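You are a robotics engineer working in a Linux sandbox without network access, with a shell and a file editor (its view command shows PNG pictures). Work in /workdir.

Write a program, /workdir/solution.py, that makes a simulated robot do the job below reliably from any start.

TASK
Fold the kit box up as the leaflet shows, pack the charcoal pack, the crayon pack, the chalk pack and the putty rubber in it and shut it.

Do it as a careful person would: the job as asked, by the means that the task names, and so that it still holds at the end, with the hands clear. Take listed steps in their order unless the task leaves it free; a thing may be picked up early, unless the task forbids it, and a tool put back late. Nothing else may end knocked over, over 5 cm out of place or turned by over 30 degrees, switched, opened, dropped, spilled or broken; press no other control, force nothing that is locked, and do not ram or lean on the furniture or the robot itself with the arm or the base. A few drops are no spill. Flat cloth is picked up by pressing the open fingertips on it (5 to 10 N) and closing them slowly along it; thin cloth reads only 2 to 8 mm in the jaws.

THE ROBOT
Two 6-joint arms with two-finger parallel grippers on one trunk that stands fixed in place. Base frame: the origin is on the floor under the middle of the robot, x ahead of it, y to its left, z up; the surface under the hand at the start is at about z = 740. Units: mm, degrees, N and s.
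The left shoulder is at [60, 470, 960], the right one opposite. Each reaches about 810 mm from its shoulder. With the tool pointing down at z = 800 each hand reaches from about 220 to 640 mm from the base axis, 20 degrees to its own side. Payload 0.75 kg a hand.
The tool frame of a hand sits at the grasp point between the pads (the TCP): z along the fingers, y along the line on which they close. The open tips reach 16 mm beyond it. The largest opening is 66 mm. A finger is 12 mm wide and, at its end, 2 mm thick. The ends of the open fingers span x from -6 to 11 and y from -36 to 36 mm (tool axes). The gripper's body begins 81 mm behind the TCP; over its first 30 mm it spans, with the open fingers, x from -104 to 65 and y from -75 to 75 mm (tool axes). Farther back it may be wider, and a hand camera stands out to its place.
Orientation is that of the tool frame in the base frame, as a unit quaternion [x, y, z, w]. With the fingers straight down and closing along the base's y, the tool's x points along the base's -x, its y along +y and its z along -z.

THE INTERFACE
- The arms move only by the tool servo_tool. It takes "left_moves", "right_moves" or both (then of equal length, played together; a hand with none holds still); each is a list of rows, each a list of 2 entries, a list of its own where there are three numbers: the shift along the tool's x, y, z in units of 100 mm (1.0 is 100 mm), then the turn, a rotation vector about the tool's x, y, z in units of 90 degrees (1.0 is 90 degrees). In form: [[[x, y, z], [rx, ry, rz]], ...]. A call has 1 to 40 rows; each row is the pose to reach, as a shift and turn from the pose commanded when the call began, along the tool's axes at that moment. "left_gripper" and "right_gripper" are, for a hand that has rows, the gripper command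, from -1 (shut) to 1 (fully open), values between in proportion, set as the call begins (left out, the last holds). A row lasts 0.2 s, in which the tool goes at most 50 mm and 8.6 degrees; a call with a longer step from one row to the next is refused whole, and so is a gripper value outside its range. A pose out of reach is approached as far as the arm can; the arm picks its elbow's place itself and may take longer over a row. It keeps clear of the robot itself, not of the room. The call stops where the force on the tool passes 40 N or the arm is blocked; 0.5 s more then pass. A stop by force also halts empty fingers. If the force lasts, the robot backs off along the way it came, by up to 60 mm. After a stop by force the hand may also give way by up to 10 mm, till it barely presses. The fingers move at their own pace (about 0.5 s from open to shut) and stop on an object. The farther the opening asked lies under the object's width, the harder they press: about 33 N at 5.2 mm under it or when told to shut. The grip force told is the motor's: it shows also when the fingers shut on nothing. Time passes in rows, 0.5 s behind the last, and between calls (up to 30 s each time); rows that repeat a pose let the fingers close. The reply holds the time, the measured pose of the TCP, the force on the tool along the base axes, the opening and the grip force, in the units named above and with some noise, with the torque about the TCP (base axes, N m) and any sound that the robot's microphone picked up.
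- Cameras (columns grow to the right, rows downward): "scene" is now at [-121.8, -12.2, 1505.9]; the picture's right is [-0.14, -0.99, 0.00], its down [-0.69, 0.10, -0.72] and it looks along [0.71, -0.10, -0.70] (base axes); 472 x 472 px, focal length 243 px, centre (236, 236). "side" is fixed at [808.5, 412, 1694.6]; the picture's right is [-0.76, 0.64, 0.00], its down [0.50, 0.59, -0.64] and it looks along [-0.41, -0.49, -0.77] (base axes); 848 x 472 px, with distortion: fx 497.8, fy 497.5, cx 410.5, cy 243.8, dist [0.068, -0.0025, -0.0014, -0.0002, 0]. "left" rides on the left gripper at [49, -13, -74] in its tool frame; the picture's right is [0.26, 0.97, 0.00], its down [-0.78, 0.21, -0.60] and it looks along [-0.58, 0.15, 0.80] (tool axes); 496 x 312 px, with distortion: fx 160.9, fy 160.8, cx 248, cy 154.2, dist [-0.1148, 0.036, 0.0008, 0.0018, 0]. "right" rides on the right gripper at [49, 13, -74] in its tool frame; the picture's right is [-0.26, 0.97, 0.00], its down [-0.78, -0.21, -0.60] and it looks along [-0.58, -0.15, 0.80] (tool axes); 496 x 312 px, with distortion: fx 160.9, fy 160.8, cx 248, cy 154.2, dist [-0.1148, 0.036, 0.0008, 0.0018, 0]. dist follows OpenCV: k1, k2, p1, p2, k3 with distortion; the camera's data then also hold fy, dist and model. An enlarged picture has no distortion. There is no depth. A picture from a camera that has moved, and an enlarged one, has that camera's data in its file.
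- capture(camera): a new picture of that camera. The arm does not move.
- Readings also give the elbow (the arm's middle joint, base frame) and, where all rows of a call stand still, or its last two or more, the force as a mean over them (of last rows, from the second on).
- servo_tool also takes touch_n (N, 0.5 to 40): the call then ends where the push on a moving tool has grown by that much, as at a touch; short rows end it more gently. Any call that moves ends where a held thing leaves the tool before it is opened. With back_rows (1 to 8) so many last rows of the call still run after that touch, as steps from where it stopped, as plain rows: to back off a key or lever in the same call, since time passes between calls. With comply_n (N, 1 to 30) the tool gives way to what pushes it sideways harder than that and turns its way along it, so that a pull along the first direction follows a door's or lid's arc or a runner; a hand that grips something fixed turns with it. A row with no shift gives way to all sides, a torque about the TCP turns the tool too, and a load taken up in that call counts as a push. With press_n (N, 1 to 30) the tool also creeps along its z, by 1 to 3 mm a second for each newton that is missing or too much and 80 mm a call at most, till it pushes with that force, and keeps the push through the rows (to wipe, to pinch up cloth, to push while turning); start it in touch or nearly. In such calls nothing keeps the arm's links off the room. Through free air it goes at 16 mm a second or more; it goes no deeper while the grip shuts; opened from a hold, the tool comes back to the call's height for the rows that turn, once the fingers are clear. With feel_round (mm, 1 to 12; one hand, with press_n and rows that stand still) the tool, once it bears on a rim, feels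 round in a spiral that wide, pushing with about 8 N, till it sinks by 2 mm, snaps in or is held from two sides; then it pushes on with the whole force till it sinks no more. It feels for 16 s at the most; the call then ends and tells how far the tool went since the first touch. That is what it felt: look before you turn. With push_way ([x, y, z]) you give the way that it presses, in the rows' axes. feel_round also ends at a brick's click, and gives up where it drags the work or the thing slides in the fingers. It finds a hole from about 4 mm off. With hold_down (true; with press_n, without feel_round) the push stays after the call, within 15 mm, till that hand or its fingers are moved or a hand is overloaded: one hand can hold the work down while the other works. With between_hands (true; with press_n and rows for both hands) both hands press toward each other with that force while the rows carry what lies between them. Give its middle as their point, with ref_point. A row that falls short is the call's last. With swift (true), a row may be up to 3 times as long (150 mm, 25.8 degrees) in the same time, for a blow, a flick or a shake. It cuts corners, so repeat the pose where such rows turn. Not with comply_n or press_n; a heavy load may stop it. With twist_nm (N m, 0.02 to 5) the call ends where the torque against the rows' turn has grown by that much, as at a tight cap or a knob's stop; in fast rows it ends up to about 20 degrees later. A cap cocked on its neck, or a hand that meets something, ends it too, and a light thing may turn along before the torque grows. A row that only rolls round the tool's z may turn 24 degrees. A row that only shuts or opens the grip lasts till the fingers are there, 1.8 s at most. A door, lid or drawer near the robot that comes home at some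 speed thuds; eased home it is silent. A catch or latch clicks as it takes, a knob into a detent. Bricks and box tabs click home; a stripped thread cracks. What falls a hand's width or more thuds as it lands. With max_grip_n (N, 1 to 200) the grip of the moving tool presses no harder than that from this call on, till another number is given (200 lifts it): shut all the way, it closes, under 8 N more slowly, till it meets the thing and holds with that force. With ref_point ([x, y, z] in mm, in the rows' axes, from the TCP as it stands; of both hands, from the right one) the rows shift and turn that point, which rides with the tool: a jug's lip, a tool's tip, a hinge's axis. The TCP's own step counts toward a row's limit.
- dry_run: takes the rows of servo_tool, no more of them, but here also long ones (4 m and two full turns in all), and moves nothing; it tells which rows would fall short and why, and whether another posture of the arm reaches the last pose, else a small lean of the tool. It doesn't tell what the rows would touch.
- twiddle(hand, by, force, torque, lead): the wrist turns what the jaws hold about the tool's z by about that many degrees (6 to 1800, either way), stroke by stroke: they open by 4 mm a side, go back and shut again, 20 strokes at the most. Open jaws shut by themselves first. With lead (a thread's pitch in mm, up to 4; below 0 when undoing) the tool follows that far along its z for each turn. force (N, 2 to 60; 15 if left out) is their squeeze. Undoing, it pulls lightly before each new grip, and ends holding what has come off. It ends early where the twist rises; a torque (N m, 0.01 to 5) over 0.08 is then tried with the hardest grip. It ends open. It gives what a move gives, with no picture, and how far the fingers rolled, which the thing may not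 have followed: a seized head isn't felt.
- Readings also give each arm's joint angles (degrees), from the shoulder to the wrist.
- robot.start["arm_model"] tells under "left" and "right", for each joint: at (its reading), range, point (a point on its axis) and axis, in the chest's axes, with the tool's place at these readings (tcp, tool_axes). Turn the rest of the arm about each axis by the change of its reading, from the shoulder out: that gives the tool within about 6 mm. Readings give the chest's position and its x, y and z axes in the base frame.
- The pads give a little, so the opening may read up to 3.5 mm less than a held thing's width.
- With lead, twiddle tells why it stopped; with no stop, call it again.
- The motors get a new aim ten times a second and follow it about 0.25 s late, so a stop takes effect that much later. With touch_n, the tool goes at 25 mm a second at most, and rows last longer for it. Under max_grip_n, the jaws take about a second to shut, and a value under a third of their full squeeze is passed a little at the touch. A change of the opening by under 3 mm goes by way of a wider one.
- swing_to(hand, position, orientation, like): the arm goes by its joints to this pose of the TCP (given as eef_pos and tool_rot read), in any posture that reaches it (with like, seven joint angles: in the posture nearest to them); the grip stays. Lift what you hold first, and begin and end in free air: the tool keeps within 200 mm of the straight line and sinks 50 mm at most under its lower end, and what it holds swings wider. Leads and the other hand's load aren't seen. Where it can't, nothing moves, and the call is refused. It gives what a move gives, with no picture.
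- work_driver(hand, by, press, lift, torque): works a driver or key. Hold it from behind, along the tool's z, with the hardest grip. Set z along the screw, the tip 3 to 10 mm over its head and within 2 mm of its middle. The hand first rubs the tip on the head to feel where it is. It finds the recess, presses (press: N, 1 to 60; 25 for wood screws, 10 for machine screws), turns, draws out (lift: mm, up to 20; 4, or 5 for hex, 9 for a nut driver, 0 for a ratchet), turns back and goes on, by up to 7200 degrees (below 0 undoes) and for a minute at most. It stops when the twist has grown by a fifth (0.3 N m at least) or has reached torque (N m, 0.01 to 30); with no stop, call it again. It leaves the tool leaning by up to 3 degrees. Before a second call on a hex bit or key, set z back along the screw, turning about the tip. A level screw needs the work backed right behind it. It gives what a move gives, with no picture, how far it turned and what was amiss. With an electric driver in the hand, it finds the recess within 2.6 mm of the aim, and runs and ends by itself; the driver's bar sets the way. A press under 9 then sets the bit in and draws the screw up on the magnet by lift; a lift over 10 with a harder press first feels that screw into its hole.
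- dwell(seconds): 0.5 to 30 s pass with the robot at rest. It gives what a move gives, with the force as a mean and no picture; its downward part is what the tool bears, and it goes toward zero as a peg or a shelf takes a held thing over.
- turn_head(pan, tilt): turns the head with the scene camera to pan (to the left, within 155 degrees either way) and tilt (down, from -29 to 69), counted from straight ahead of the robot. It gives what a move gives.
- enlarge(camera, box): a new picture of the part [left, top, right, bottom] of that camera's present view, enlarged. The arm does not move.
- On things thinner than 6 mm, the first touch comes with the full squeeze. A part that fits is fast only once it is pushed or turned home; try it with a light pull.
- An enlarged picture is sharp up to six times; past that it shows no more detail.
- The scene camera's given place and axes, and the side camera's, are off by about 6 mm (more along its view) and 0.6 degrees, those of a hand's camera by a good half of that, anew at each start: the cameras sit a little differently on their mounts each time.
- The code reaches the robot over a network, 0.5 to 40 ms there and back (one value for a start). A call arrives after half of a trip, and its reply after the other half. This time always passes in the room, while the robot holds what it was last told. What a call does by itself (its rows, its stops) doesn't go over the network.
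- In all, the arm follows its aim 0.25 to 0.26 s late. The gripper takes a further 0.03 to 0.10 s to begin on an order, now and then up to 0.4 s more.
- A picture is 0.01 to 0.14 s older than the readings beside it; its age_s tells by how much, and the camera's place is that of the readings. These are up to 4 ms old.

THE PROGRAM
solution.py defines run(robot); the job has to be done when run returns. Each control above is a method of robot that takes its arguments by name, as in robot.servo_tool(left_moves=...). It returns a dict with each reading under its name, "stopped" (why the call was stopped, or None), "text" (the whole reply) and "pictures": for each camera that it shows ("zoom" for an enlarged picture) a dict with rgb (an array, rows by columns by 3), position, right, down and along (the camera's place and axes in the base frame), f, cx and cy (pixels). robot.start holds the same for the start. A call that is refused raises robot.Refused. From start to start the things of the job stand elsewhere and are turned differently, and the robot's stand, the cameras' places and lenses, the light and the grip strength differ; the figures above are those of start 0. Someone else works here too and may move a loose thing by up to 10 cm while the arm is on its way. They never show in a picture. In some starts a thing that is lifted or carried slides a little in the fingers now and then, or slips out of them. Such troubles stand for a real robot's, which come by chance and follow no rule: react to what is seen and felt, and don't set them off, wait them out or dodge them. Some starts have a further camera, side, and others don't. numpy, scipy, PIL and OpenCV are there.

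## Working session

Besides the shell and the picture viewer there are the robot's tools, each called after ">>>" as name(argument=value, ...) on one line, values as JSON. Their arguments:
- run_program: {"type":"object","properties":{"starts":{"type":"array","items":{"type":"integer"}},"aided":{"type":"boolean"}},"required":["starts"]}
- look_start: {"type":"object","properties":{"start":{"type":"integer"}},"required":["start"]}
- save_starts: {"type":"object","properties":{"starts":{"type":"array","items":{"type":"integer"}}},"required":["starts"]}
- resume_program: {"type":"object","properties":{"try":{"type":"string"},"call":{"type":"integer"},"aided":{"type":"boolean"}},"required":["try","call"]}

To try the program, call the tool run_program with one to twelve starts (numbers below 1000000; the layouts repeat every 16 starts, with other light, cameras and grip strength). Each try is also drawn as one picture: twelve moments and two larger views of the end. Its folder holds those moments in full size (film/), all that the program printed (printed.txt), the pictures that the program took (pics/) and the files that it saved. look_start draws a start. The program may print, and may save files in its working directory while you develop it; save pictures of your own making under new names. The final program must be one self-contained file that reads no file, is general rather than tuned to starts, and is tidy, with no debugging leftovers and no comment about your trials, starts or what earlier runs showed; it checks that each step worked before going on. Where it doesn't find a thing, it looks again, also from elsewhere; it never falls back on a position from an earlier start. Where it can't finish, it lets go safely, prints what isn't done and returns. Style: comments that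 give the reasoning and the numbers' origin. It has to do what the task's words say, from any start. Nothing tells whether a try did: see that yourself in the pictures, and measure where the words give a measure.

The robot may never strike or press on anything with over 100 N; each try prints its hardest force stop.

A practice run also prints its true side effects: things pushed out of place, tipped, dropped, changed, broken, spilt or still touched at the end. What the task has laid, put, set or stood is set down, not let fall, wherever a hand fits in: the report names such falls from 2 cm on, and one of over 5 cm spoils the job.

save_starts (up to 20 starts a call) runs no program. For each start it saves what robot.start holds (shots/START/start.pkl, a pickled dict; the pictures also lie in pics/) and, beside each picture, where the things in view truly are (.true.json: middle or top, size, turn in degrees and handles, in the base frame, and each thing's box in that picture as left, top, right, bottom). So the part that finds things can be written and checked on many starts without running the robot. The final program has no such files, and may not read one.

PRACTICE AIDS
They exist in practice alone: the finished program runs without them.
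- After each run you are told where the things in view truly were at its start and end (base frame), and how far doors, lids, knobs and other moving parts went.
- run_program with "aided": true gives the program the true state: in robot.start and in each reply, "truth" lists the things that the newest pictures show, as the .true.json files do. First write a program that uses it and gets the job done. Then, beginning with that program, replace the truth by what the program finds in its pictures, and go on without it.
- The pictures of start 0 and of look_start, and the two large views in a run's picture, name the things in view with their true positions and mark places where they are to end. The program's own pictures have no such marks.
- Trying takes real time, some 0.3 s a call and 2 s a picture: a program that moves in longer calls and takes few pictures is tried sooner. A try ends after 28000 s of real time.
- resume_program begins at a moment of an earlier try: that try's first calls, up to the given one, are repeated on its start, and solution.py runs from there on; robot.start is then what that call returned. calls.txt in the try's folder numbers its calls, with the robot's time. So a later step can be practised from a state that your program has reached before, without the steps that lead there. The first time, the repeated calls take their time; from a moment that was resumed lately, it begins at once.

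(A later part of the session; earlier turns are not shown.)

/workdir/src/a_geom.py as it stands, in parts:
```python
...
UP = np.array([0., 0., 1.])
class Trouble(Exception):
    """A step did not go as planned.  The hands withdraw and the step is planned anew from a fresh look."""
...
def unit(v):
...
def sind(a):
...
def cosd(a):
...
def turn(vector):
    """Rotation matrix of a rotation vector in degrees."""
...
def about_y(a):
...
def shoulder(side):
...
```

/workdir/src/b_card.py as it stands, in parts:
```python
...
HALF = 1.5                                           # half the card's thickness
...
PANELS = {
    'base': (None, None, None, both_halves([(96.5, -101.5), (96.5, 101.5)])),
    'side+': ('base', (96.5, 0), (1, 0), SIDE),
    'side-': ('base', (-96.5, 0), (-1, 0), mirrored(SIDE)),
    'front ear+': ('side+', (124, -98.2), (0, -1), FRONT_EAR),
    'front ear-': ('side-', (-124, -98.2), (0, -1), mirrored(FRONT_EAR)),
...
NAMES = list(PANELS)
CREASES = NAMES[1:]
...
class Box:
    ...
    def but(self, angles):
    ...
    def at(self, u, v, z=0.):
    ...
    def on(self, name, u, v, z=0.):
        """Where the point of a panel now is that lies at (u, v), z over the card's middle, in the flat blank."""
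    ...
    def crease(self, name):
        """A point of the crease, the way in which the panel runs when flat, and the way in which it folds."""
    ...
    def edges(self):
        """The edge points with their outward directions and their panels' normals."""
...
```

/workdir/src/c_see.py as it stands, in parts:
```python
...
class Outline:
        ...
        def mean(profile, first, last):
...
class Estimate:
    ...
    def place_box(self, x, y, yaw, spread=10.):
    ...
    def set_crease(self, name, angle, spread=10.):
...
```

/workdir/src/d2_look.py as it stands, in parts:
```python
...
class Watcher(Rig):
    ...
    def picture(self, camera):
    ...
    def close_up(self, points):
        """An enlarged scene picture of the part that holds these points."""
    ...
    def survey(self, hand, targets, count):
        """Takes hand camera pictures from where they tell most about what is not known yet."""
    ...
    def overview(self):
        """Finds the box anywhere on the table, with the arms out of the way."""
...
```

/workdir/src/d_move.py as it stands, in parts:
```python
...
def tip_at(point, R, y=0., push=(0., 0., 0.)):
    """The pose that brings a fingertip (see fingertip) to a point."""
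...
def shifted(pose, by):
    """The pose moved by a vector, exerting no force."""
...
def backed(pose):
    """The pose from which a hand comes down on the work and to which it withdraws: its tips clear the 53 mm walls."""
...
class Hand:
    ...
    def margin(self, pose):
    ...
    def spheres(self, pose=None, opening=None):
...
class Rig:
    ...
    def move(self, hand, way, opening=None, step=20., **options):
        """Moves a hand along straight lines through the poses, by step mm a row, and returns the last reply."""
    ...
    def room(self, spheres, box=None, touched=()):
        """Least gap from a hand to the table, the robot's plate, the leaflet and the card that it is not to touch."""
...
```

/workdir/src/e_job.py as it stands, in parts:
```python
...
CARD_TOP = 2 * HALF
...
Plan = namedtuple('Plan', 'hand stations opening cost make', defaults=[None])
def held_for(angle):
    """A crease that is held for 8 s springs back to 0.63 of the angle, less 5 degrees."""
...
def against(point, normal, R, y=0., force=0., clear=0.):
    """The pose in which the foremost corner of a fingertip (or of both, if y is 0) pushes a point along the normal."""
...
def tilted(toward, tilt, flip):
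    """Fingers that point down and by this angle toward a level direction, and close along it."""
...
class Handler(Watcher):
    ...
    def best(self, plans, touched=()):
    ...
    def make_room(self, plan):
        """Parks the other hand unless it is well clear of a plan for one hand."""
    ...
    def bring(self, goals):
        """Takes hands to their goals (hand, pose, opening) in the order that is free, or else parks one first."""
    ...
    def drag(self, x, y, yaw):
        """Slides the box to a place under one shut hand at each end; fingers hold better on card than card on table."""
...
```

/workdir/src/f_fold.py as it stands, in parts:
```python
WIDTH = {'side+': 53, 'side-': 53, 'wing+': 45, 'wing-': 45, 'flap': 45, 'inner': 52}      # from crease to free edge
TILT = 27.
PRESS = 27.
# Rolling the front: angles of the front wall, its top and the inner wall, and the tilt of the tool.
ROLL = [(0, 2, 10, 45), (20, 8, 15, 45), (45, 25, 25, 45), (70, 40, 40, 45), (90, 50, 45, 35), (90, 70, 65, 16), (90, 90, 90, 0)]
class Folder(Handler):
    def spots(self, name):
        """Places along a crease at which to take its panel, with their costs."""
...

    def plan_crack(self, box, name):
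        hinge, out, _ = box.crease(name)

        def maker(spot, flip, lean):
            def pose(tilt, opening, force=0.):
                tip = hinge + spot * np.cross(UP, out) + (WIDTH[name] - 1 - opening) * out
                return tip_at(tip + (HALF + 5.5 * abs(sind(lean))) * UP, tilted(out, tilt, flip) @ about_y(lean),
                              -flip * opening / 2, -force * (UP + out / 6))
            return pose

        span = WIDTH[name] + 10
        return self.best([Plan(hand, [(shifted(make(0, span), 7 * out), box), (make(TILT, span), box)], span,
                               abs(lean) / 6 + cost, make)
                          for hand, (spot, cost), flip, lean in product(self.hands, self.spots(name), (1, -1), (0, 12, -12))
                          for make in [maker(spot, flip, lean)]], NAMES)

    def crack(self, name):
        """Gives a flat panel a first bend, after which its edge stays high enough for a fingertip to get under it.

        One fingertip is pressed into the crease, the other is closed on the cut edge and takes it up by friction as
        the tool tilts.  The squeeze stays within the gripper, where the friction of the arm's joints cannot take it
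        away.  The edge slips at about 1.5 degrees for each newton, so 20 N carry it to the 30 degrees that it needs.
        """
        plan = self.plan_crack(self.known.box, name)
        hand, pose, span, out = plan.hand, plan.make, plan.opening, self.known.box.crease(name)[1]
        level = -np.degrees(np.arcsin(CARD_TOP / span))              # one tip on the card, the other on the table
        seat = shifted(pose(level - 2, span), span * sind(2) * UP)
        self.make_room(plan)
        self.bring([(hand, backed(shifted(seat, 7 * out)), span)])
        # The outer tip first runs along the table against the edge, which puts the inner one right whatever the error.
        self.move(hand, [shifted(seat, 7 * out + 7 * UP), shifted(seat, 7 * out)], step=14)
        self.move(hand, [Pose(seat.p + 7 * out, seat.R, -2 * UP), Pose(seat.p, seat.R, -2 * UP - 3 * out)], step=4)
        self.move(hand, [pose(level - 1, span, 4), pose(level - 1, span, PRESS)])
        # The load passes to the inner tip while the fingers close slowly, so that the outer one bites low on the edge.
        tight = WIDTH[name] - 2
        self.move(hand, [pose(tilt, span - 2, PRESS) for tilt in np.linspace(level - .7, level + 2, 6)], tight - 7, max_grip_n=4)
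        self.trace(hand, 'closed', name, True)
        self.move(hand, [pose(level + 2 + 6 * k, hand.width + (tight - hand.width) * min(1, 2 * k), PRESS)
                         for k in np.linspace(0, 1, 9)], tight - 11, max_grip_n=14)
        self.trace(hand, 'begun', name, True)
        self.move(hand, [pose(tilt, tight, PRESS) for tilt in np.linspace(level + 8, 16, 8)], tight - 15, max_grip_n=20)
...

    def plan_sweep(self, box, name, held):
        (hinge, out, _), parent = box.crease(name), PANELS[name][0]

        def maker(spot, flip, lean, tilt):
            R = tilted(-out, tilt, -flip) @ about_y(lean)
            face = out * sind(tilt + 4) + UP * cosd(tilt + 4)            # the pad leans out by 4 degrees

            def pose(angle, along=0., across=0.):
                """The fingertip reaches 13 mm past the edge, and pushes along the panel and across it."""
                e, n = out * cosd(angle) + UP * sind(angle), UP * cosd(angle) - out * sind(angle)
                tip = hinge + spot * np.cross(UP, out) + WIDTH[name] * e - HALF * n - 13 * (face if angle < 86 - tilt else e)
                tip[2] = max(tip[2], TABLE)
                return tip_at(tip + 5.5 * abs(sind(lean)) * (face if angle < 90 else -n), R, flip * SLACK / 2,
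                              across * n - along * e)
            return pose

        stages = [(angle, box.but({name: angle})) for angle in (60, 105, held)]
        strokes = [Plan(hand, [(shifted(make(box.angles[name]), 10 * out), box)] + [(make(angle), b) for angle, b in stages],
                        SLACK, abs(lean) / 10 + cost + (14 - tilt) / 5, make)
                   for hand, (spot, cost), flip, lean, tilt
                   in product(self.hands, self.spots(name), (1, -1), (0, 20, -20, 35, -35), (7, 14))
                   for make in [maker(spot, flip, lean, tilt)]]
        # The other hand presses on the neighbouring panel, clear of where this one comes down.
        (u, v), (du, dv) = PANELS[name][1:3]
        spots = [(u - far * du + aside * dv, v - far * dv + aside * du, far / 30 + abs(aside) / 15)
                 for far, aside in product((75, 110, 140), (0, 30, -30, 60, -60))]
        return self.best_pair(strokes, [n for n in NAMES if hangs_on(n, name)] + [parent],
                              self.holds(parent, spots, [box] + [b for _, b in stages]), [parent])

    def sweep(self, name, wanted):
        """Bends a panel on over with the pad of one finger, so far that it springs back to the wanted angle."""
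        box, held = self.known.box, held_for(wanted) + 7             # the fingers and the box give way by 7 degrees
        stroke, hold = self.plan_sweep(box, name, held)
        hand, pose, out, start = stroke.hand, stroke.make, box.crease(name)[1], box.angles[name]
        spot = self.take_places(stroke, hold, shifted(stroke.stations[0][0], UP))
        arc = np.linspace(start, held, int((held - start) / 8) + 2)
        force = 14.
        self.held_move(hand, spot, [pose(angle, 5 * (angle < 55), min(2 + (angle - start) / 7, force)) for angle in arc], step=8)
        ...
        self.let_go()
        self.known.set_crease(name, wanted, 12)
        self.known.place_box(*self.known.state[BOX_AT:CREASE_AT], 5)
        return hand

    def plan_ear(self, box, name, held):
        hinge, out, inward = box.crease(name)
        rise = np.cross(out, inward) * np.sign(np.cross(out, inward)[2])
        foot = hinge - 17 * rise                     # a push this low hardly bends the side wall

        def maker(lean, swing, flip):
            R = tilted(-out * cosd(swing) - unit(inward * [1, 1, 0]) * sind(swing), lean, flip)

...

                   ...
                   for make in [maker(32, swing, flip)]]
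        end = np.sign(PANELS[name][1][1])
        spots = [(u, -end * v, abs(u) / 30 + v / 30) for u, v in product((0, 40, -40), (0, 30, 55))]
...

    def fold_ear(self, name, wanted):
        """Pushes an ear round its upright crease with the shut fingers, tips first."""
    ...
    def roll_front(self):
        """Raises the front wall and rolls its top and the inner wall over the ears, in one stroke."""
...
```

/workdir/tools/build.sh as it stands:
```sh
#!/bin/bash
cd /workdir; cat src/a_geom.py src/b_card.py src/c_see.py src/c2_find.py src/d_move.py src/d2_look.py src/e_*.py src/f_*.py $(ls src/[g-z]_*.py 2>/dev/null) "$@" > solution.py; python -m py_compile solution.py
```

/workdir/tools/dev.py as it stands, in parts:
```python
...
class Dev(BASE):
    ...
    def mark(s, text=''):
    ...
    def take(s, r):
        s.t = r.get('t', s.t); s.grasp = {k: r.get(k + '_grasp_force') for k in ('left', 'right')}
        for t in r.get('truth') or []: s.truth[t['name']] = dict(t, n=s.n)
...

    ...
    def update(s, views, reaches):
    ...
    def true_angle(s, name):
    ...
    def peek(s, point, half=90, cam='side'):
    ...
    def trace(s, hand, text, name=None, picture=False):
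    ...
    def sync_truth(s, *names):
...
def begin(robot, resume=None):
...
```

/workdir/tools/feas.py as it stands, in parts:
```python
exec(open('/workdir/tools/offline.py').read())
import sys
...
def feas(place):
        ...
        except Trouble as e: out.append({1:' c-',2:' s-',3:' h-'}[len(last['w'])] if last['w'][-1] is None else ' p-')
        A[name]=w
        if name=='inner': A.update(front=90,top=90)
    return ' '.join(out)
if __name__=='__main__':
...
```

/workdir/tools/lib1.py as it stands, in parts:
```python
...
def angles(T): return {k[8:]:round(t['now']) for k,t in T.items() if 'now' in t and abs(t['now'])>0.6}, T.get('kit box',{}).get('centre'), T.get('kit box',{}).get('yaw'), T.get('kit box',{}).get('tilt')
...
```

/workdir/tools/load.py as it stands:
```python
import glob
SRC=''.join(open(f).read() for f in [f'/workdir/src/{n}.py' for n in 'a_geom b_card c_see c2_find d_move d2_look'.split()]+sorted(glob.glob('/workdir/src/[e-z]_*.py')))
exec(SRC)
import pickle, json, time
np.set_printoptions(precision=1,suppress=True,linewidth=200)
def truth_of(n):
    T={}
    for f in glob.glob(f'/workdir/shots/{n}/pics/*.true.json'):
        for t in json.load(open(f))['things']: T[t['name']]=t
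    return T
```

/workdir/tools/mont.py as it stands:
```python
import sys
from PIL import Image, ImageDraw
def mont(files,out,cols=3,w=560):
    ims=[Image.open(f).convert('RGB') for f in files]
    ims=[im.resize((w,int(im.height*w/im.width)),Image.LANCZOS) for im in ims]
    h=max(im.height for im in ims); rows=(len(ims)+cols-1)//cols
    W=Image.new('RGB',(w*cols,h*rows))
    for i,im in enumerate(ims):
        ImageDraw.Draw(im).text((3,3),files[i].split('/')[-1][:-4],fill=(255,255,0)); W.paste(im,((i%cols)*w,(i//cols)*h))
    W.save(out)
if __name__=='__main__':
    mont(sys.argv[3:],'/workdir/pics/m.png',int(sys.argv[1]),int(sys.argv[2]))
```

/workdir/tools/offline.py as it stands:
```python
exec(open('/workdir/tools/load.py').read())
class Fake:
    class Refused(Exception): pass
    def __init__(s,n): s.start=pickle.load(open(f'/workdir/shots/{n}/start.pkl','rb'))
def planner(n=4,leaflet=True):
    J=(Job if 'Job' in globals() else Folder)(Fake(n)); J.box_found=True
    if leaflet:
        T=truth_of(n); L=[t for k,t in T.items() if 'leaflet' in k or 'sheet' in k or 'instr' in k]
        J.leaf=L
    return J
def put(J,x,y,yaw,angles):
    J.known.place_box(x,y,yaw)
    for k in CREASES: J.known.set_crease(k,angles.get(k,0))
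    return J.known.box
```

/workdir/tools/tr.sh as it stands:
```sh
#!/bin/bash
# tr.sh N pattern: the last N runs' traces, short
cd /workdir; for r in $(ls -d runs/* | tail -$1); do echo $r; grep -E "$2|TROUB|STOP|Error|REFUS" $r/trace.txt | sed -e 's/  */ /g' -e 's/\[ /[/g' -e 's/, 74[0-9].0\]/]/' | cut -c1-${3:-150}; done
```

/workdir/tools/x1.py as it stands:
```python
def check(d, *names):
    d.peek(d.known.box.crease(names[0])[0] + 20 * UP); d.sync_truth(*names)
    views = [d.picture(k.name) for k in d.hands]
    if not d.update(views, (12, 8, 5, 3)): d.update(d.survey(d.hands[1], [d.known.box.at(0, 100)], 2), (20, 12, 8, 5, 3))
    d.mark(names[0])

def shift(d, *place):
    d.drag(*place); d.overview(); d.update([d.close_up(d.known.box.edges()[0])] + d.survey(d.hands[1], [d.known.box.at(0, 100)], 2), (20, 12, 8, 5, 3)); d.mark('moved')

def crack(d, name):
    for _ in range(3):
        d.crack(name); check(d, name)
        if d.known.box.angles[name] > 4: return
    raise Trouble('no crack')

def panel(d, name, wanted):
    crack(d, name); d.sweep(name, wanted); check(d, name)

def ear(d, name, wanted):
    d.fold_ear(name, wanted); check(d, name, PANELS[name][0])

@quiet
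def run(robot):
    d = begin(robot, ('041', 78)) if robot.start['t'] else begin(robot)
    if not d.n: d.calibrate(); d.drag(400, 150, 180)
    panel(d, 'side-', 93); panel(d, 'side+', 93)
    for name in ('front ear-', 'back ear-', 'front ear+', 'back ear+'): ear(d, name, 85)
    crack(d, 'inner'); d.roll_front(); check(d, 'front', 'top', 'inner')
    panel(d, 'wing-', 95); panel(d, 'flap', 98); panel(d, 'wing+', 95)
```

```bash
cd /workdir; python - <<'E'
s=open('src/f_fold.py').read()
a=s.index("    def plan_crack"); b=s.index("    def plan_sweep")
s=s[:a]+'''    def plan_crack(self, box, name):
        hinge, out, _ = box.crease(name)
        span = WIDTH[name] + 10

        def maker(spot, flip, lean):
            def pose(tilt, inward=0., down=0., shove=0.):
                """The tool is tilted about the inner fingertip, which stands 11 mm inside the crease."""
                tip = hinge + spot * np.cross(UP, out) - (11 + inward) * out + (HALF + 5.5 * abs(sind(lean))) * UP
                return tip_at(tip, tilted(out, tilt, flip) @ about_y(lean), -flip * span / 2, -down * UP - shove * out)
            return pose

        return self.best([Plan(hand, [(make(0, -7), box), (make(TILT), box)], span, abs(lean) / 6 + cost, make)
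                          for hand, (spot, cost), flip, lean in product(self.hands, self.spots(name), (1, -1), (0, 12, -12))
                          for make in [maker(spot, flip, lean)]], NAMES)

    def crack(self, name):
        """Gives a flat panel a first bend, after which its edge stays high enough for a fingertip to get under it.

        One fingertip presses the card down beside the crease, the other is closed on the cut edge and takes it up by
        friction as the tool tilts.  The edge slips at about 1.5 degrees for each newton on it, and 30 degrees are
        needed.  So the hand also shoves the box along the table: then the friction of the arm's joints cannot take
        the force off the edge.
        """
        box = self.known.box
        plan = self.plan_crack(box, name)
        hand, pose, span, out = plan.hand, plan.make, plan.opening, box.crease(name)[1]
        level = -np.degrees(np.arcsin(CARD_TOP / span))              # one tip on the card, the other on the table
        start, seat = (shifted(pose(level - 2, inward), span * sind(2) * UP) for inward in (-7, 0))
        self.make_room(plan)
        self.bring([(hand, backed(start), span)])
        # The outer tip first runs along the table against the edge, which puts the inner one right whatever the error.
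        self.move(hand, [shifted(start, 7 * UP), start], step=14)
        self.move(hand, [start._replace(push=-2 * UP), seat._replace(push=-2 * UP - 3 * out)], step=4)
        self.move(hand, [pose(level - 1, 0, 4, 3), pose(level - 1, 0, PRESS, 6)])
        # The load passes to the inner tip while the fingers close slowly, so that the outer one bites low on the edge.
        self.move(hand, [pose(tilt, 0, PRESS, 8) for tilt in np.linspace(level - .7, level + 2, 6)], span - 18, max_grip_n=4)
        self.trace(hand, 'closed', name, True)
        tilts = np.r_[level + 2:3:.7, 3:TILT:1.4, [TILT] * 8]
        way = [pose(tilt, tilt / 5, PRESS, 10) for tilt in tilts]
        self.move(hand, way[:8], span - 22, max_grip_n=18)
        self.trace(hand, 'begun', name, True)
        self.move(hand, way[8:15])
        self.trace(hand, 'half', name, True)
        self.move(hand, way[15:])
        self.trace(hand, 'tilted', name, True)
        slipped = hand.width < WIDTH[name] - 10
        self.move(hand, [shifted(hand.now, 0), shifted(hand.now, 12 * UP)], span, max_grip_n=200)
        self.move(hand, [backed(hand.aim)])
        self.known.set_crease(name, 2 if slipped else 11, 4)
        self.known.place_box(*(box.origin - 10 * out)[:2], box.yaw, 7)
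        return hand

'''+s[b:]
s=s.replace("PRESS = 27.\n","PRESS = 25.\n")
open('src/f_fold.py','w').write(s)
s=open('tools/dev.py').read()
s=s.replace("s.grasp = {k: r.get(k + '_grasp_force') for k in ('left', 'right')}","s.grasp = {k: r.get(k + '_grasp_force', getattr(s, 'grasp', {}).get(k)) for k in ('left', 'right')}")
open('tools/dev.py','w').write(s)
E
tools/build.sh tools/dev.py tools/x1.py
```

```text
(no output)
```

>>> resume_program(try="041_start4", call=78, aided=true)

```text
start 4: the program ran to its end; ended at 381 s after 119 calls; force stops 1, the hardest at 46 N; side effects: none; picture: runs/044_start4/film.png
truly, at the start (base frame, mm): kit box middle [412.0, 35.0, 741.0], turned -165.0 degrees; charcoal pack middle [512.0, 430.0, 749.0], turned -65.0 degrees; kit box inside top [413.0, 33.0, 743.0], turned -165.0 degrees; crayon pack middle [650.0, 365.0, 748.0], turned 138.0 degrees; chalk pack middle [631.0, -557.0, 750.0], turned 45.0 degrees; putty rubber middle [500.0, -499.0, 749.0], turned 42.0 degrees; kit box front wall middle [378.0, 158.0, 741.0], turned to -0.0 degrees (shut 90.0, open 0.0); kit box wall top middle [370.0, 187.0, 741.0], turned to -0.0 degrees (shut 90.0, open 0.0); kit box right lid wing middle [371.0, -241.0, 741.0], turned to 0.0 degrees (shut 90.0, open 0.0); kit box right back ear middle [328.0, -121.0, 741.0], turned to 0.0 degrees (shut 90.0, open 0.0); kit box inner wall middle [362.0, 215.0, 741.0], turned to 0.0 degrees (shut 90.0, open 0.0); kit box lid middle [479.0, -207.0, 741.0], turned to 0.0 degrees (shut 90.0, open 0.0); kit box left front ear middle [497.0, 190.0, 741.0], turned to -0.0 degrees (shut 90.0, open 0.0); kit box back wall middle [447.0, -89.0, 741.0], turned to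 -0.0 degrees (shut 90.0, open 0.0); kit box right front ear middle [260.0, 125.0, 741.0], turned to -0.0 degrees (shut 90.0, open 0.0); kit box left side middle [531.0, 68.0, 741.0], turned to 0.0 degrees (shut 90.0, open 0.0)
truly, at the end (base frame, mm): kit box middle [409.0, 95.0, 742.0], turned -175.0 degrees; charcoal pack middle [512.0, 430.0, 749.0], turned -65.0 degrees; kit box inside top [409.0, 93.0, 743.0], turned -175.0 degrees; crayon pack middle [650.0, 365.0, 748.0], turned 138.0 degrees; chalk pack middle [631.0, -557.0, 750.0], turned 45.0 degrees; putty rubber middle [500.0, -499.0, 749.0], turned 42.0 degrees; kit box right front ear middle [283.0, 208.0, 765.0], turned to -30.1 degrees (shut 90.0, open 0.0); kit box right side middle [308.0, 86.0, 768.0], turned to 80.4 degrees (shut 90.0, open 0.0); kit box left side middle [503.0, 104.0, 768.0], turned to 93.8 degrees (shut 90.0, open 0.0); kit box wall top middle [395.0, 253.0, 742.0], turned to 0.2 degrees (shut 90.0, open 0.0); kit box back wall middle [420.0, -33.0, 742.0], turned to -0.4 degrees (shut 90.0, open 0.0); kit box inner wall middle [392.0, 282.0, 742.0], turned to -0.1 degrees (shut 90.0, open 0.0); kit box front wall middle [397.0, 223.0, 742.0], turned to 0.2 degrees (shut 90.0, open 0.0); kit box right back ear middle [303.0, -37.0, 766.0], turned to -34.2 degrees (shut 90.0, open 0.0); kit box left back ear middle [534.0, -14.0, 770.0], turned to -42.4 degrees (shut 90.0, open 0.0); kit box left front ear middle [512.0, 225.0, 769.0], turned to -42.3 degrees (shut 90.0, open 0.0)
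truly, parts that move: kit box front wall turns from 90 (shut) to 0 (open) degrees: -0 at the start, -0 to 0.5 on the way, 0.2 at the end; kit box wall top turns from 90 (shut) to 0 (open) degrees: -0 at the start, -0 to 0.6 on the way, 0.2 at the end; kit box right lid wing turns from 90 (shut) to 0 (open) degrees: 0 at the start, 0 to 0.2 on the way, 0.2 at the end; kit box right back ear turns from 90 (shut) to 0 (open) degrees: 0 at the start, -61.7 to 0.3 on the way, -34.2 at the end; kit box inner wall turns from 90 (shut) to 0 (open) degrees: 0 at the start, -0.1 to 0 on the way, -0.1 at the end; kit box lid turns from 90 (shut) to 0 (open) degrees: 0 at the start, -0.2 to 0.1 on the way, -0 at the end; kit box left front ear turns from 90 (shut) to 0 (open) degrees: -0 at the start, -77.5 to 0.4 on the way, -42.3 at the end; kit box back wall turns from 90 (shut) to 0 (open) degrees: -0 at the start, -0.4 to 0.2 on the way, -0.4 at the end
ts limit at 46 N (the readings are from after the stop); the commanded pose is now the measured one
```

```bash
cd /workdir; tools/tr.sh 1 "^\[|TEXT" 190
```

```text
runs/044_start4
[84] l closed: err [2.3 -0.6 -0.4] F [-15.2 7. 13.6] w 60.1 g 2.1 side-=1 box [424.0, 103.0] 180.0 0
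[86] l begun: err [4.8 -1.4 -1.2] F [-11.4 4.8 14.9] w 41.0 g 0.3 side-=0 box [419.0, 102.0] -180.0 0
[88] l half: err [3.3 -1.6 -2.7] F [-14.3 6.5 10.7] w 39.1 g 0.1 side-=0 box [418.0, 102.0] -180.0 0
[90] l tilted: err [3.8 -2.3 -5.1] F [-10.8 5.7 10.1] w 39.2 g 0.0 side-=0 box [416.0, 103.0] -179.0 0
[95] update True box [405.8 103.4] -178.0 true [407.0, 101.0] -178.0 tilt 0
[101] l closed: err [1.1 -2.1 -0.1] F [-15.6 8.3 12.5] w 61.4 g 4.1 side-=1 box [405.0, 101.0] -178.0 0
[103] l begun: err [0.9 -2.9 -0.6] F [-14.7 7.3 13.2] w 47.8 g 15.6 side-=6 box [398.0, 100.0] -177.0 0
[105] l half: err [1.5 -3.3 -1.2] F [-13.2 6.4 13.4] w 47.8 g 15.2 side-=16 box [396.0, 100.0] -177.0 0
[107] l tilted: err [1.4 -3.6 -1.7] F [-8. 3.8 12.8] w 47.7 g 14.7 side-=28 box [394.0, 100.0] -177.0 0
[112] update True box [389.1 101.6] -176.4 true [390.0, 100.0] -177.0 tilt 0 | side- 10/9
[122] l held 163 by 22.0 N: err [-2.6 -2.1 0. ] F [-6.9 -0.4 21.8] w 53.9 g 0.3 side-=161 box [389.0, 101.0] -176.0 0
[127] update False box [389.1 101.6] -176.4 true [389.0, 101.0] -176.0 tilt 0 | side- 94/94 | front ear- 0/-42 | back ear- 0/-42
[131] update True box [388.5 102.2] -175.8 true [389.0, 101.0] -176.0 tilt 0 | side- 96/94 | front ear- 0/-42 | back ear- 0/-42
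[138] l closed: err [-1.9 -0.6 -0.6] F [7. -10.1 22.2] w 62.2 g 4.0 side+=3 box [393.0, 101.0] -176.0 0
[140] l begun: err [-1.5 -0.6 -0.4] F [8.3 -10.7 21.5] w 61.7 g 17.7 side+=10 box [393.0, 101.0] -176.0 0
[142] l half: err [0.2 -0.4 -0.6] F [9.5 -11.5 22. ] w 61.0 g 15.5 side+=21 box [393.0, 101.0] -176.0 0
[144] l tilted: err [2.7 -0.1 -2.2] F [11.6 -7.2 20.8] w 49.4 g 18.2 side+=30 box [400.0, 101.0] -176.0 0
[149] update True box [400.7 101. ] -175.9 true [403.0, 101.0] -176.0 tilt 0 | side+ 11/10 | side- 96/94 | back ear- 0/-42
[159] r held 163 by 21.6 N: err [7.9 -5.5 -3.1] F [9.9 1.8 16.1] w 55.0 g 2.5 side+=157 box [404.0, 101.0] -176.0 0
[164] update True box [401.9 102.8] -175.9 true [404.0, 102.0] -176.0 tilt 0 | side+ 92/92 | side- 96/94 | front ear+ 0/-33 | front ear- 0/-42 | back ear+ -0/-32 | back ear- 0/-42
[174] l held 143 by -3.8 N: err [0.4 1.4 -1.8] F [1.9 -1.1 2.8] w 0.1 g 17.9 front ear-=-42 side-=94 box [404.0, 102.0] -176.0 0
[179] update True box [402.1 103.7] -175.8 true [404.0, 102.0] -176.0 tilt 0 | side+ 92/92 | side- 96/94 | front ear+ 0/-33 | front ear- -43/-42 | back ear+ 0/-32 | back ear- 0/-42
[189] r held 143 by -1.5 N: err [1.7 -1.4 -1.9] F [5.7 3.4 2.1] w 0.0 g 17.1 back ear-=-42 side-=94 box [404.0, 102.0] -176.0 0
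[194] update True box [402. 102.9] -175.7 true [403.0, 102.0] -176.0 tilt 0 | side+ 92/92 | side- 94/94 | front ear+ 0/-33 | front ear- -42/-42 | back ear- -42/-42
STOP 197 stopped in row 6 (left hand): the force on the tool passed its limit at 46 N (the readings are from after the stop); the commanded pose is now the measured one
```

```bash
cd /workdir; ls runs/044_start4/pics/*.png | sed 's/.*\///' | tail -22 | tr '\n' ' '; P=runs/044_start4/pics; python tools/mont.py 3 500 $(ls $P/*.png | tail -9)
```

```text
163_right.png 166_right.png 168_right.png 176_zoom.png 178_zoom.png 180_zoom.png 182_zoom.png 185_zoom.png 186_left.png 187_right.png 199_zoom.png 202_zoom.png 203_left.png 204_right.png 215_zoom.png 218_zoom.png 219_left.png 220_right.png 232_zoom.png 235_zoom.png 236_left.png 237_right.png 
```

View /workdir/pics/m.png

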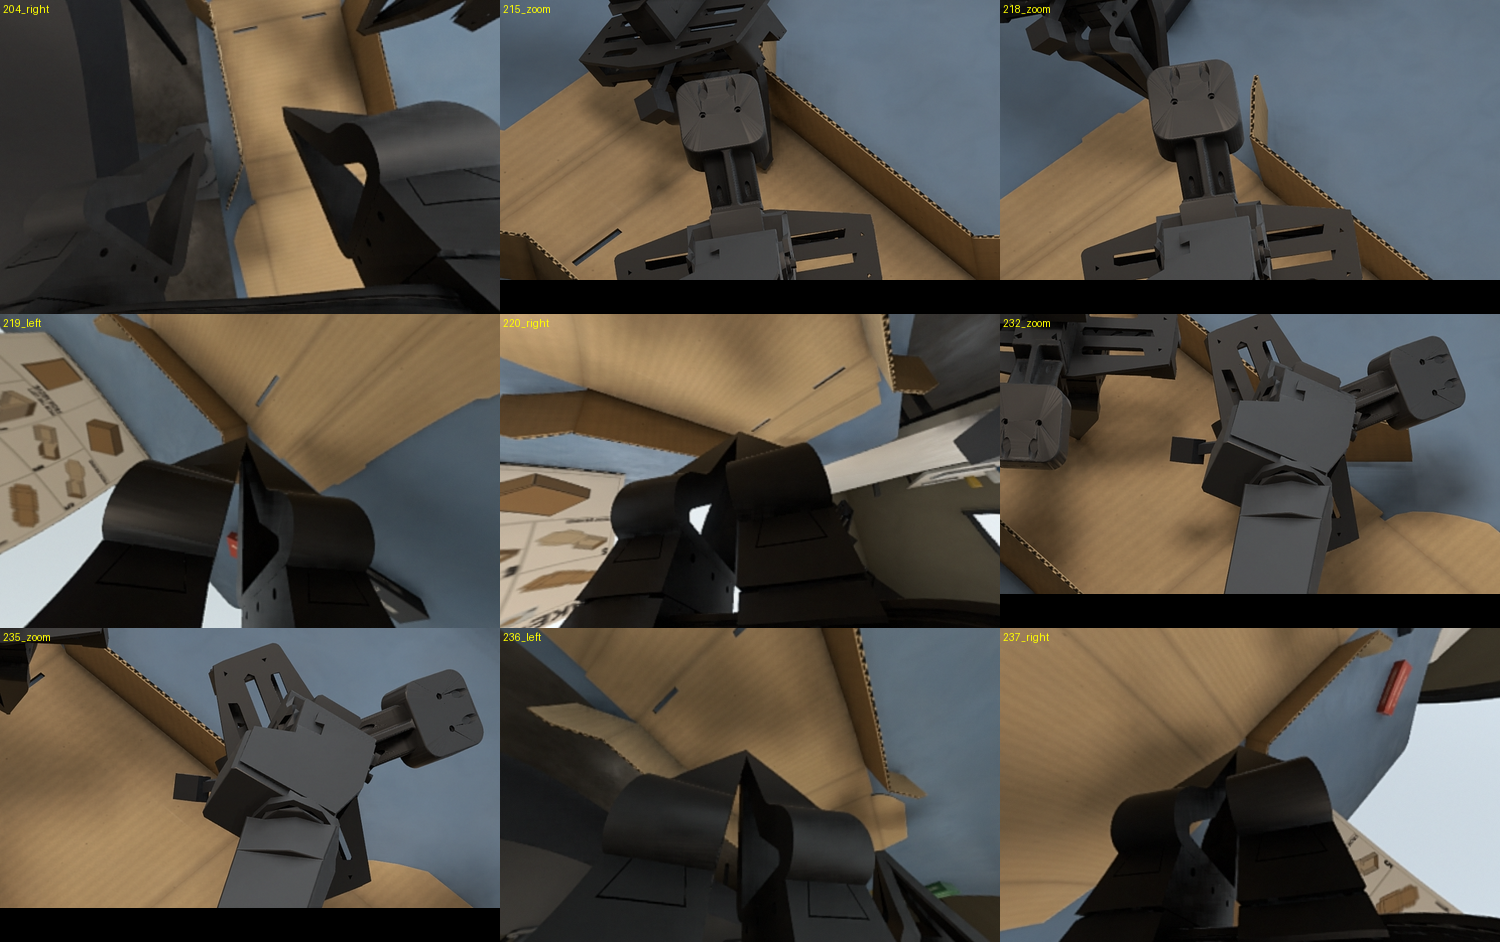

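```bash
cd /workdir; python - <<'E'
s=open('src/f_fold.py').read()
a=s.index("        # The load passes to the inner tip while"); b=s.index("        self.trace(hand, 'begun'")
s=s[:a]+'''        down = PRESS + np.clip(PRESS - 1 - hand.force[2], 0, 12)     # a stretched arm loses much of it to friction
        # The load passes to the inner tip while the fingers close slowly, so that the outer one bites low on the edge.
        self.move(hand, [pose(tilt, 0, down, 8) for tilt in np.linspace(level - .7, level + 2, 6)], span - 18, max_grip_n=4)
        self.trace(hand, 'closed', name, True)
        tilts = np.r_[level + 2:3:.7, 3:TILT:1.4, [TILT] * 8]
        way = [pose(tilt, tilt / 5, down, 10) for tilt in tilts]
        self.move(hand, way[:8], span - 22, max_grip_n=15)
'''+s[b:]
s=s.replace("held_for(wanted) + 7             # the fingers and the box give way by 7 degrees","held_for(wanted) + 4             # the fingers and the box give way by 4 degrees")
s=s.replace("""        self.known.set_crease(name, wanted, 12)
""","""        self.known.set_crease(name, wanted, 12)
        for ear in CREASES:
            if PANELS[ear][0] == name:           # their feet were pressed on the front and back walls
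                self.known.set_crease(ear, -25, 20)
""")
open('src/f_fold.py','w').write(s)
open('tools/x1.py','w').write('''def check(d, *names):
    n = d.n
    for k in names:
        if (d.true_angle(k) or (0, 0))[1] <= n:
            d.peek(np.mean([d.known.box.on(k, *c) for c in PANELS[k][3]], 0), 60)
    views = [d.picture(k.name) for k in d.hands]
    d.sync_truth(*[k for k in CREASES if (d.true_angle(k) or (0, 0))[1] > n and (k in names or abs(d.true_angle(k)[0]) > 2)])
    if not d.update(views, (12, 8, 5, 3)): d.update(d.survey(d.hands[1], [d.known.box.at(0, 100)], 2), (20, 12, 8, 5, 3))
    d.mark(names[0])

def shift(d, *place):
    d.drag(*place); d.overview(); d.update([d.close_up(d.known.box.edges()[0])] + d.survey(d.hands[1], [d.known.box.at(0, 100)], 2), (20, 12, 8, 5, 3)); d.mark('moved')

def crack(d, name):
    for _ in range(3):
        d.crack(name); check(d, name)
        if d.known.box.angles[name] > 4: return
    raise Trouble('no crack')

def panel(d, name, wanted):
    crack(d, name); d.sweep(name, wanted); check(d, name, *[k for k in CREASES if PANELS[k][0] == name])

def ear(d, name, wanted):
    d.fold_ear(name, wanted); check(d, name, PANELS[name][0])

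@quiet
def run(robot):
    d = begin(robot, ('044', 164)) if robot.start['t'] else begin(robot)
    check(d, 'front ear-', 'back ear-', 'front ear+', 'back ear+')
    for name in ('front ear-', 'back ear-', 'front ear+', 'back ear+'): ear(d, name, 85)
    crack(d, 'inner'); d.roll_front(); check(d, 'front', 'top', 'inner')
    panel(d, 'wing-', 95); panel(d, 'flap', 98); shift(d, 430, 100, 180); panel(d, 'wing+', 95)
''')
E
tools/build.sh tools/dev.py tools/x1.py
```

```text
(no output)
```

>>> resume_program(try="044_start4", call=164, aided=true)

```text
start 4: the program ran to its end; ended at 383 s after 36 calls; force stops 1, the hardest at 55 N; side effects: none; picture: runs/045_start4/film.png
truly, at the start (base frame, mm): kit box middle [412.0, 35.0, 741.0], turned -165.0 degrees; charcoal pack middle [512.0, 430.0, 749.0], turned -65.0 degrees; kit box inside top [413.0, 33.0, 743.0], turned -165.0 degrees; crayon pack middle [650.0, 365.0, 748.0], turned 138.0 degrees; chalk pack middle [631.0, -557.0, 750.0], turned 45.0 degrees; putty rubber middle [500.0, -499.0, 749.0], turned 42.0 degrees; kit box front wall middle [378.0, 158.0, 741.0], turned to -0.0 degrees (shut 90.0, open 0.0); kit box wall top middle [370.0, 187.0, 741.0], turned to -0.0 degrees (shut 90.0, open 0.0); kit box right lid wing middle [371.0, -241.0, 741.0], turned to 0.0 degrees (shut 90.0, open 0.0); kit box right back ear middle [328.0, -121.0, 741.0], turned to 0.0 degrees (shut 90.0, open 0.0); kit box inner wall middle [362.0, 215.0, 741.0], turned to 0.0 degrees (shut 90.0, open 0.0); kit box lid middle [479.0, -207.0, 741.0], turned to 0.0 degrees (shut 90.0, open 0.0); kit box left front ear middle [497.0, 190.0, 741.0], turned to -0.0 degrees (shut 90.0, open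 0.0); kit box back wall middle [447.0, -89.0, 741.0], turned to -0.0 degrees (shut 90.0, open 0.0); kit box right front ear middle [260.0, 125.0, 741.0], turned to -0.0 degrees (shut 90.0, open 0.0); kit box left side middle [531.0, 68.0, 741.0], turned to 0.0 degrees (shut 90.0, open 0.0)
truly, at the end (base frame, mm): kit box middle [409.0, 98.0, 742.0], turned -175.0 degrees; charcoal pack middle [512.0, 430.0, 749.0], turned -65.0 degrees; kit box inside top [409.0, 96.0, 743.0], turned -175.0 degrees; crayon pack middle [650.0, 365.0, 748.0], turned 138.0 degrees; chalk pack middle [631.0, -557.0, 750.0], turned 45.0 degrees; putty rubber middle [500.0, -499.0, 749.0], turned 42.0 degrees; kit box right front ear middle [284.0, 211.0, 766.0], turned to -29.9 degrees (shut 90.0, open 0.0); kit box right side middle [309.0, 89.0, 768.0], turned to 81.7 degrees (shut 90.0, open 0.0); kit box left side middle [506.0, 106.0, 768.0], turned to 89.6 degrees (shut 90.0, open 0.0); kit box back wall middle [420.0, -30.0, 742.0], turned to -0.0 degrees (shut 90.0, open 0.0); kit box left back ear middle [485.0, 3.0, 768.0], turned to 84.9 degrees (shut 90.0, open 0.0); kit box front wall middle [398.0, 226.0, 742.0], turned to 0.8 degrees (shut 90.0, open 0.0); kit box left front ear middle [468.0, 204.0, 768.0], turned to 84.2 degrees (shut 90.0, open 0.0); kit box wall top middle [396.0, 255.0, 742.0], turned to 0.3 degrees (shut 90.0, open 0.0); kit box right back ear middle [304.0, -35.0, 765.0], turned to -32.6 degrees (shut 90.0, open 0.0); kit box inner wall middle [393.0, 285.0, 743.0], turned to -0.1 degrees (shut 90.0, open 0.0)
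truly, parts that move: kit box front wall turns from 90 (shut) to 0 (open) degrees: -0 at the start, -0 to 0.8 on the way, 0.8 at the end; kit box wall top turns from 90 (shut) to 0 (open) degrees: -0 at the start, -0 to 0.6 on the way, 0.3 at the end; kit box right lid wing turns from 90 (shut) to 0 (open) degrees: 0 at the start, 0 to 0.2 on the way, 0.2 at the end; kit box right back ear turns from 90 (shut) to 0 (open) degrees: 0 at the start, -61.7 to 0.3 on the way, -32.6 at the end; kit box inner wall turns from 90 (shut) to 0 (open) degrees: 0 at the start, -0.1 to 0 on the way, -0.1 at the end; kit box lid turns from 90 (shut) to 0 (open) degrees: 0 at the start, -0.2 to 0.1 on the way, -0 at the end; kit box left front ear turns from 90 (shut) to 0 (open) degrees: -0 at the start, -77.5 to 145.2 on the way, 84.2 at the end; kit box back wall turns from 90 (shut) to 0 (open) degrees: -0 at the start, -0.1 to 0.2 on the way, -0 at the end
ts limit at 55 N (the readings are from after the stop); the commanded pose is now the measured one
```

```bash
cd /workdir; tools/tr.sh 1 "^\[|TEXT" 200 | sed 's/ear/e/g; s/front /f/g; s/back /b/g'
```

```text
runs/045_start4
[167] update True box [401.9 102.8] -175.9 true [404.0, 102.0] -176.0 tilt 0 | side+ 92/92 | side- 95/94 | fe+ -31/-33 | fe- -43/-42 | be+ -31/-32 | be- -42/-42
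[177] l held 143 by -2.1 N: err [0.2 1.6 -1.5] F [2. -1.3 2.7] w 0.0 g 18.0 fe-=143 side-=86 box [403.0, 101.0] -176.0 0
[182] update True box [402.5 102.2] -175.4 true [403.0, 101.0] -176.0 tilt 0 | side+ 92/92 | side- 87/86 | fe+ -32/-33 | fe- 84/84 | be+ -32/-32 | be- -41/-42
[192] r held 143 by -1.0 N: err [-0.3 -1.8 1. ] F [-0.5 -0.9 1.6] w 0.3 g 16.4 be-=144 side-=90 box [402.0, 102.0] -175.0 0
[197] update True box [399.7 103.1] -175.2 true [402.0, 102.0] -175.0 tilt 0 | side+ 91/92 | side- 90/90 | fe+ -32/-33 | fe- 84/84 | be- 85/85
STOP 200 stopped in row 6 (left hand): the force on the tool passed its limit at 55 N (the readings are from after the stop); the commanded pose is now the measured one
```

```bash
cd /workdir; tail -5 runs/045_start4/calls.txt; grep -B1 -A12 Traceback runs/045_start4/trace.txt | grep -v "~~\|\^\^" | cut -c1-150 | tail -8; tail -12 runs/045_start4/trace.txt | grep File; ls runs/045_start4/film; python - <<'E'
exec(open('/workdir/tools/load.py').read())
L=pickle.load(open('/workdir/runs/045_start4/log.pkl','rb'))
print(L[-1][0])
E
```

```text
196 373.6 s capture
197 373.7 s capture
198 378.2 s servo_tool
199 381.4 s servo_tool
200 383.2 s servo_tool
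    try: f(robot)
  File "solution.py", line 1408, in run
    for name in ('front ear-', 'back ear-', 'front ear+', 'back ear+'): ear(d, name, 85)
  File "solution.py", line 1402, in ear
    d.fold_ear(name, wanted); check(d, name, PANELS[name][0])
  File "solution.py", line 1189, in fold_ear
    spot = self.take_places(stroke, hold, stroke.stations[0][0])
  File "solution.py", line 1010, in take_places
  File "solution.py", line 1402, in ear
  File "solution.py", line 1189, in fold_ear
  File "solution.py", line 1010, in take_places
  File "solution.py", line 700, in move_together
00_187s.png
01_198s.png
02_209s.png
03_234s.png
04_248s.png
05_262s.png
06_278s.png
07_295s.png
08_312s.png
09_350s.png
10_370s.png
11_383s.png
194
```

View /workdir/runs/045_start4/film.png

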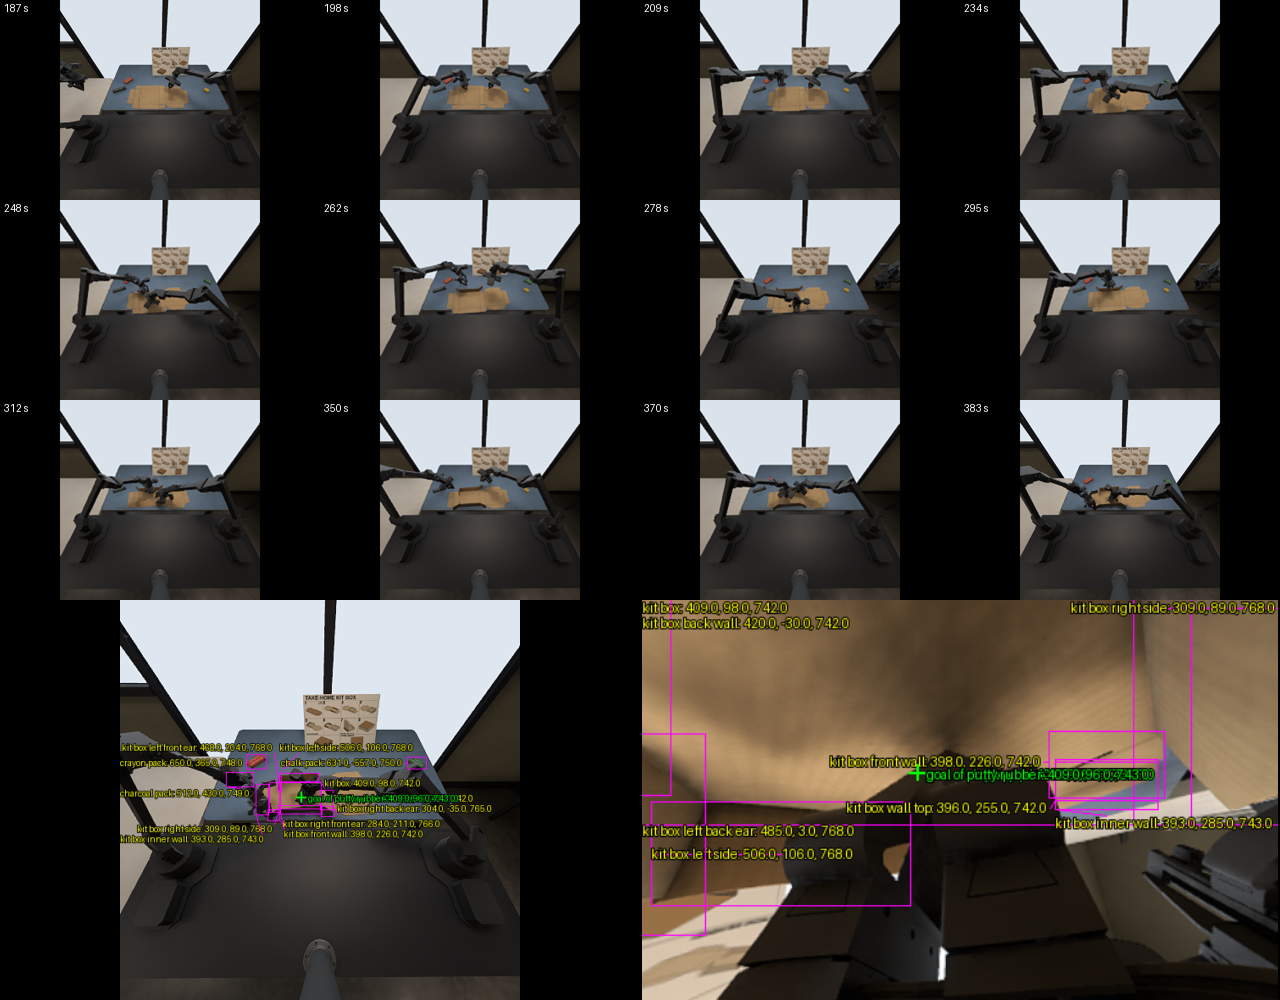

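```bash
cd /workdir; python - <<'E'
s=open('src/f_fold.py').read()
a=s.index("        def maker(lean, swing, flip):"); b=s.index("        end = np.sign(PANELS[name][1][1])")
s=s[:a]+'''        def maker(first_lean, swing, flip):
            def pose(angle, force=0., clear=0.):
                e, n = out * cosd(angle) + inward * sind(angle), inward * cosd(angle) - out * sind(angle)
                R = tilted(-out * cosd(swing) - unit(inward * [1, 1, 0]) * sind(swing),
                           np.interp(angle, (0, 70), (first_lean, 32)), flip)
                return against(foot + 43 * e - HALF * n, n, R, 0, force, clear)
            return pose

        stages = [(angle, box.but({name: angle})) for angle in (70, held)]
        strokes = [Plan(hand, [(make(box.angles[name], 0, clear), box)] + [(make(angle), b) for angle, b in stages], 0,
                        abs(swing - 20) / 10 + clear / 10, make)
                   for hand, lean, swing, flip, clear in product(self.hands, (0, 32), (-15, 0, 20, 40), (1, -1), (26, 38))
                   for make in [maker(lean, swing, flip)]]
        strokes = [plan for plan in strokes if self.room(plan.hand.spheres(plan.stations[0][0], 0), box, ['front', 'back']) > 4]
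'''+s[b:]
open('src/f_fold.py','w').write(s)
s=open('tools/x1.py').read()
s=s.replace("('044', 164)","('045', 197)").replace("    check(d, 'front ear-', 'back ear-', 'front ear+', 'back ear+')\n","").replace("('front ear-', 'back ear-', 'front ear+', 'back ear+'): ear","('front ear+', 'back ear+'): ear")
open('tools/x1.py','w').write(s)
s=open('tools/feas.py').read()
s=s.replace("        A[name]=w\n","        A[name]=w\n        if 'side' in name: A.update({'front ear'+name[-1]:-35,'back ear'+name[-1]:-35})\n")
open('tools/feas.py','w').write(s)
E
export OMP_NUM_THREADS=1 OPENBLAS_NUM_THREADS=1
python tools/feas.py "[(402,102,185),(425,100,180)]"; tools/build.sh tools/dev.py tools/x1.py
```

```text
                  s-  s+ fe- be- fe+ be+ inn  w- fla  w+
(402, 102, 185)   21  -0  22  c-  c-  16  25  20  22  22 9s
(425, 100, 180)   16  18  20  c-  22  22  25  22  22  22 10s
```

```bash
cd /workdir; python - <<'E'
s=open('src/f_fold.py').read()
a=s.index("        foot = hinge - 17 * rise"); b=s.index("        end = np.sign(PANELS[name][1][1])")
s=s[:a]+'''
        def maker(first_lean, swing, flip):
            toward = -out * cosd(swing) - unit(inward * [1, 1, 0]) * sind(swing)

            def pose(angle, force=0., clear=0.):
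                """The push begins near the ear's top, and ends near its foot, where it hardly bends the side wall."""
                share = np.clip(angle / 70, 0, 1)
                e, n = out * cosd(angle) + inward * sind(angle), inward * cosd(angle) - out * sind(angle)
                R = turn(np.cross((1 - share) * first_lean + share * 32 * toward, UP)) @ tilted(toward, 0, flip)
                return against(hinge + (8 - 25 * share) * rise + 43 * e - HALF * n, n, R, 0, force, clear)
            return pose

        stages = [(angle, box.but({name: angle})) for angle in (20, 70, held)]
        strokes = [Plan(hand, [(make(box.angles[name], 0, 18), box)] + [(make(angle), b) for angle, b in stages], 0,
                        abs(swing - 20) / 10 + lean / 10, make)
                   for hand, lean, swing, flip in product(self.hands, (0, 17, 34), (-15, 0, 20, 40), (1, -1))
                   for make in [maker(lean * unit((hinge - shoulder(hand.side)) * [1, 1, 0]), swing, flip)]]
        strokes = [plan for plan in strokes if self.room(plan.hand.spheres(plan.stations[0][0], 0), box) > 2]
'''+s[b:]
open('src/f_fold.py','w').write(s)
E
export OMP_NUM_THREADS=1 OPENBLAS_NUM_THREADS=1
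python tools/feas.py "[(402,102,185),(425,100,180),(440,110,180)]"; tools/build.sh tools/dev.py tools/x1.py
```

```text
                  s-  s+ fe- be- fe+ be+ inn  w- fla  w+
(402, 102, 185)   21  -0  25  c-  c-  25  25  20  22  22 10s
(425, 100, 180)   16  18  25  c-  25  25  25  22  22  22 11s
(440, 110, 180)   13  21  23  c-  25  25  25  19  22  22 10s
```

```bash
cd /workdir; cat > /tmp/t.py <<'E'
exec(open('/workdir/tools/offline.py').read())
J=planner(4)
A={'side+':92,'side-':92,'front ear+':-35,'front ear-':-35,'back ear+':-35,'back ear-':-35}
def rk(plans,touched):
    for p in plans:
        print(p.hand.name[0],round(p.cost,1),[round(p.hand.margin(q)) for q,_ in p.stations],[round(J.room(p.hand.spheres(q,0),b,touched)) for q,b in p.stations])
    raise Trouble('x')
J.ranked=rk
for place,name in (((425,100,180),'back ear-'),((402,102,185),'front ear+')):
    print(name)
    try: J.plan_ear(put(J,*place,A),name,143)
    except Trouble as e: pass
E
python /tmp/t.py | awk 'NR%2==1' | head -50
```

```text
back ear-
l 3.5 [-36, -39, -51, -40] [55, 28, 22, 20]
l 2.0 [-35, -37, -46, -34] [56, 28, 21, 17]
l 0.0 [-35, -34, -37, -24] [55, 28, 21, 16]
l 2.0 [-35, -30, -26, -13] [54, 29, 23, 24]
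l 5.2 [-15, -24, -51, -40] [54, 28, 22, 20]
l 3.7 [-14, -22, -46, -34] [54, 28, 21, 17]
l 1.7 [-14, -19, -37, -24] [53, 28, 21, 16]
l 3.7 [-14, -15, -26, -13] [49, 28, 23, 24]
l 6.9 [5, -9, -51, -40] [27, 28, 22, 20]
l 5.4 [5, -10, -46, -34] [31, 28, 21, 17]
l 3.4 [5, -10, -37, -24] [41, 28, 21, 16]
l 5.4 [-9, -1, -26, -13] [37, 28, 23, 24]
r 3.5 [-27, -9, -7, -7] [55, 28, 22, 20]
r 2.0 [-27, -1, 4, 4] [56, 28, 21, 17]
r 0.0 [-27, 1, 18, 10] [55, 28, 21, 16]
r 2.0 [-27, 2, 11, 11] [54, 29, 23, 24]
r 5.2 [-9, 8, -7, -7] [54, 27, 22, 20]
r 3.7 [-8, 14, 4, 4] [54, 27, 21, 17]
r 3.7 [-8, 16, 11, 11] [54, 27, 21, 36]
l 3.5 [28, 16, 9, 6] [3, -5, 12, 9]
l 0.0 [27, -1, 28, 21] [3, 5, 20, 31]
r 2.0 [-36, -60, -81, -65] [3, -5, 21, 21]
```

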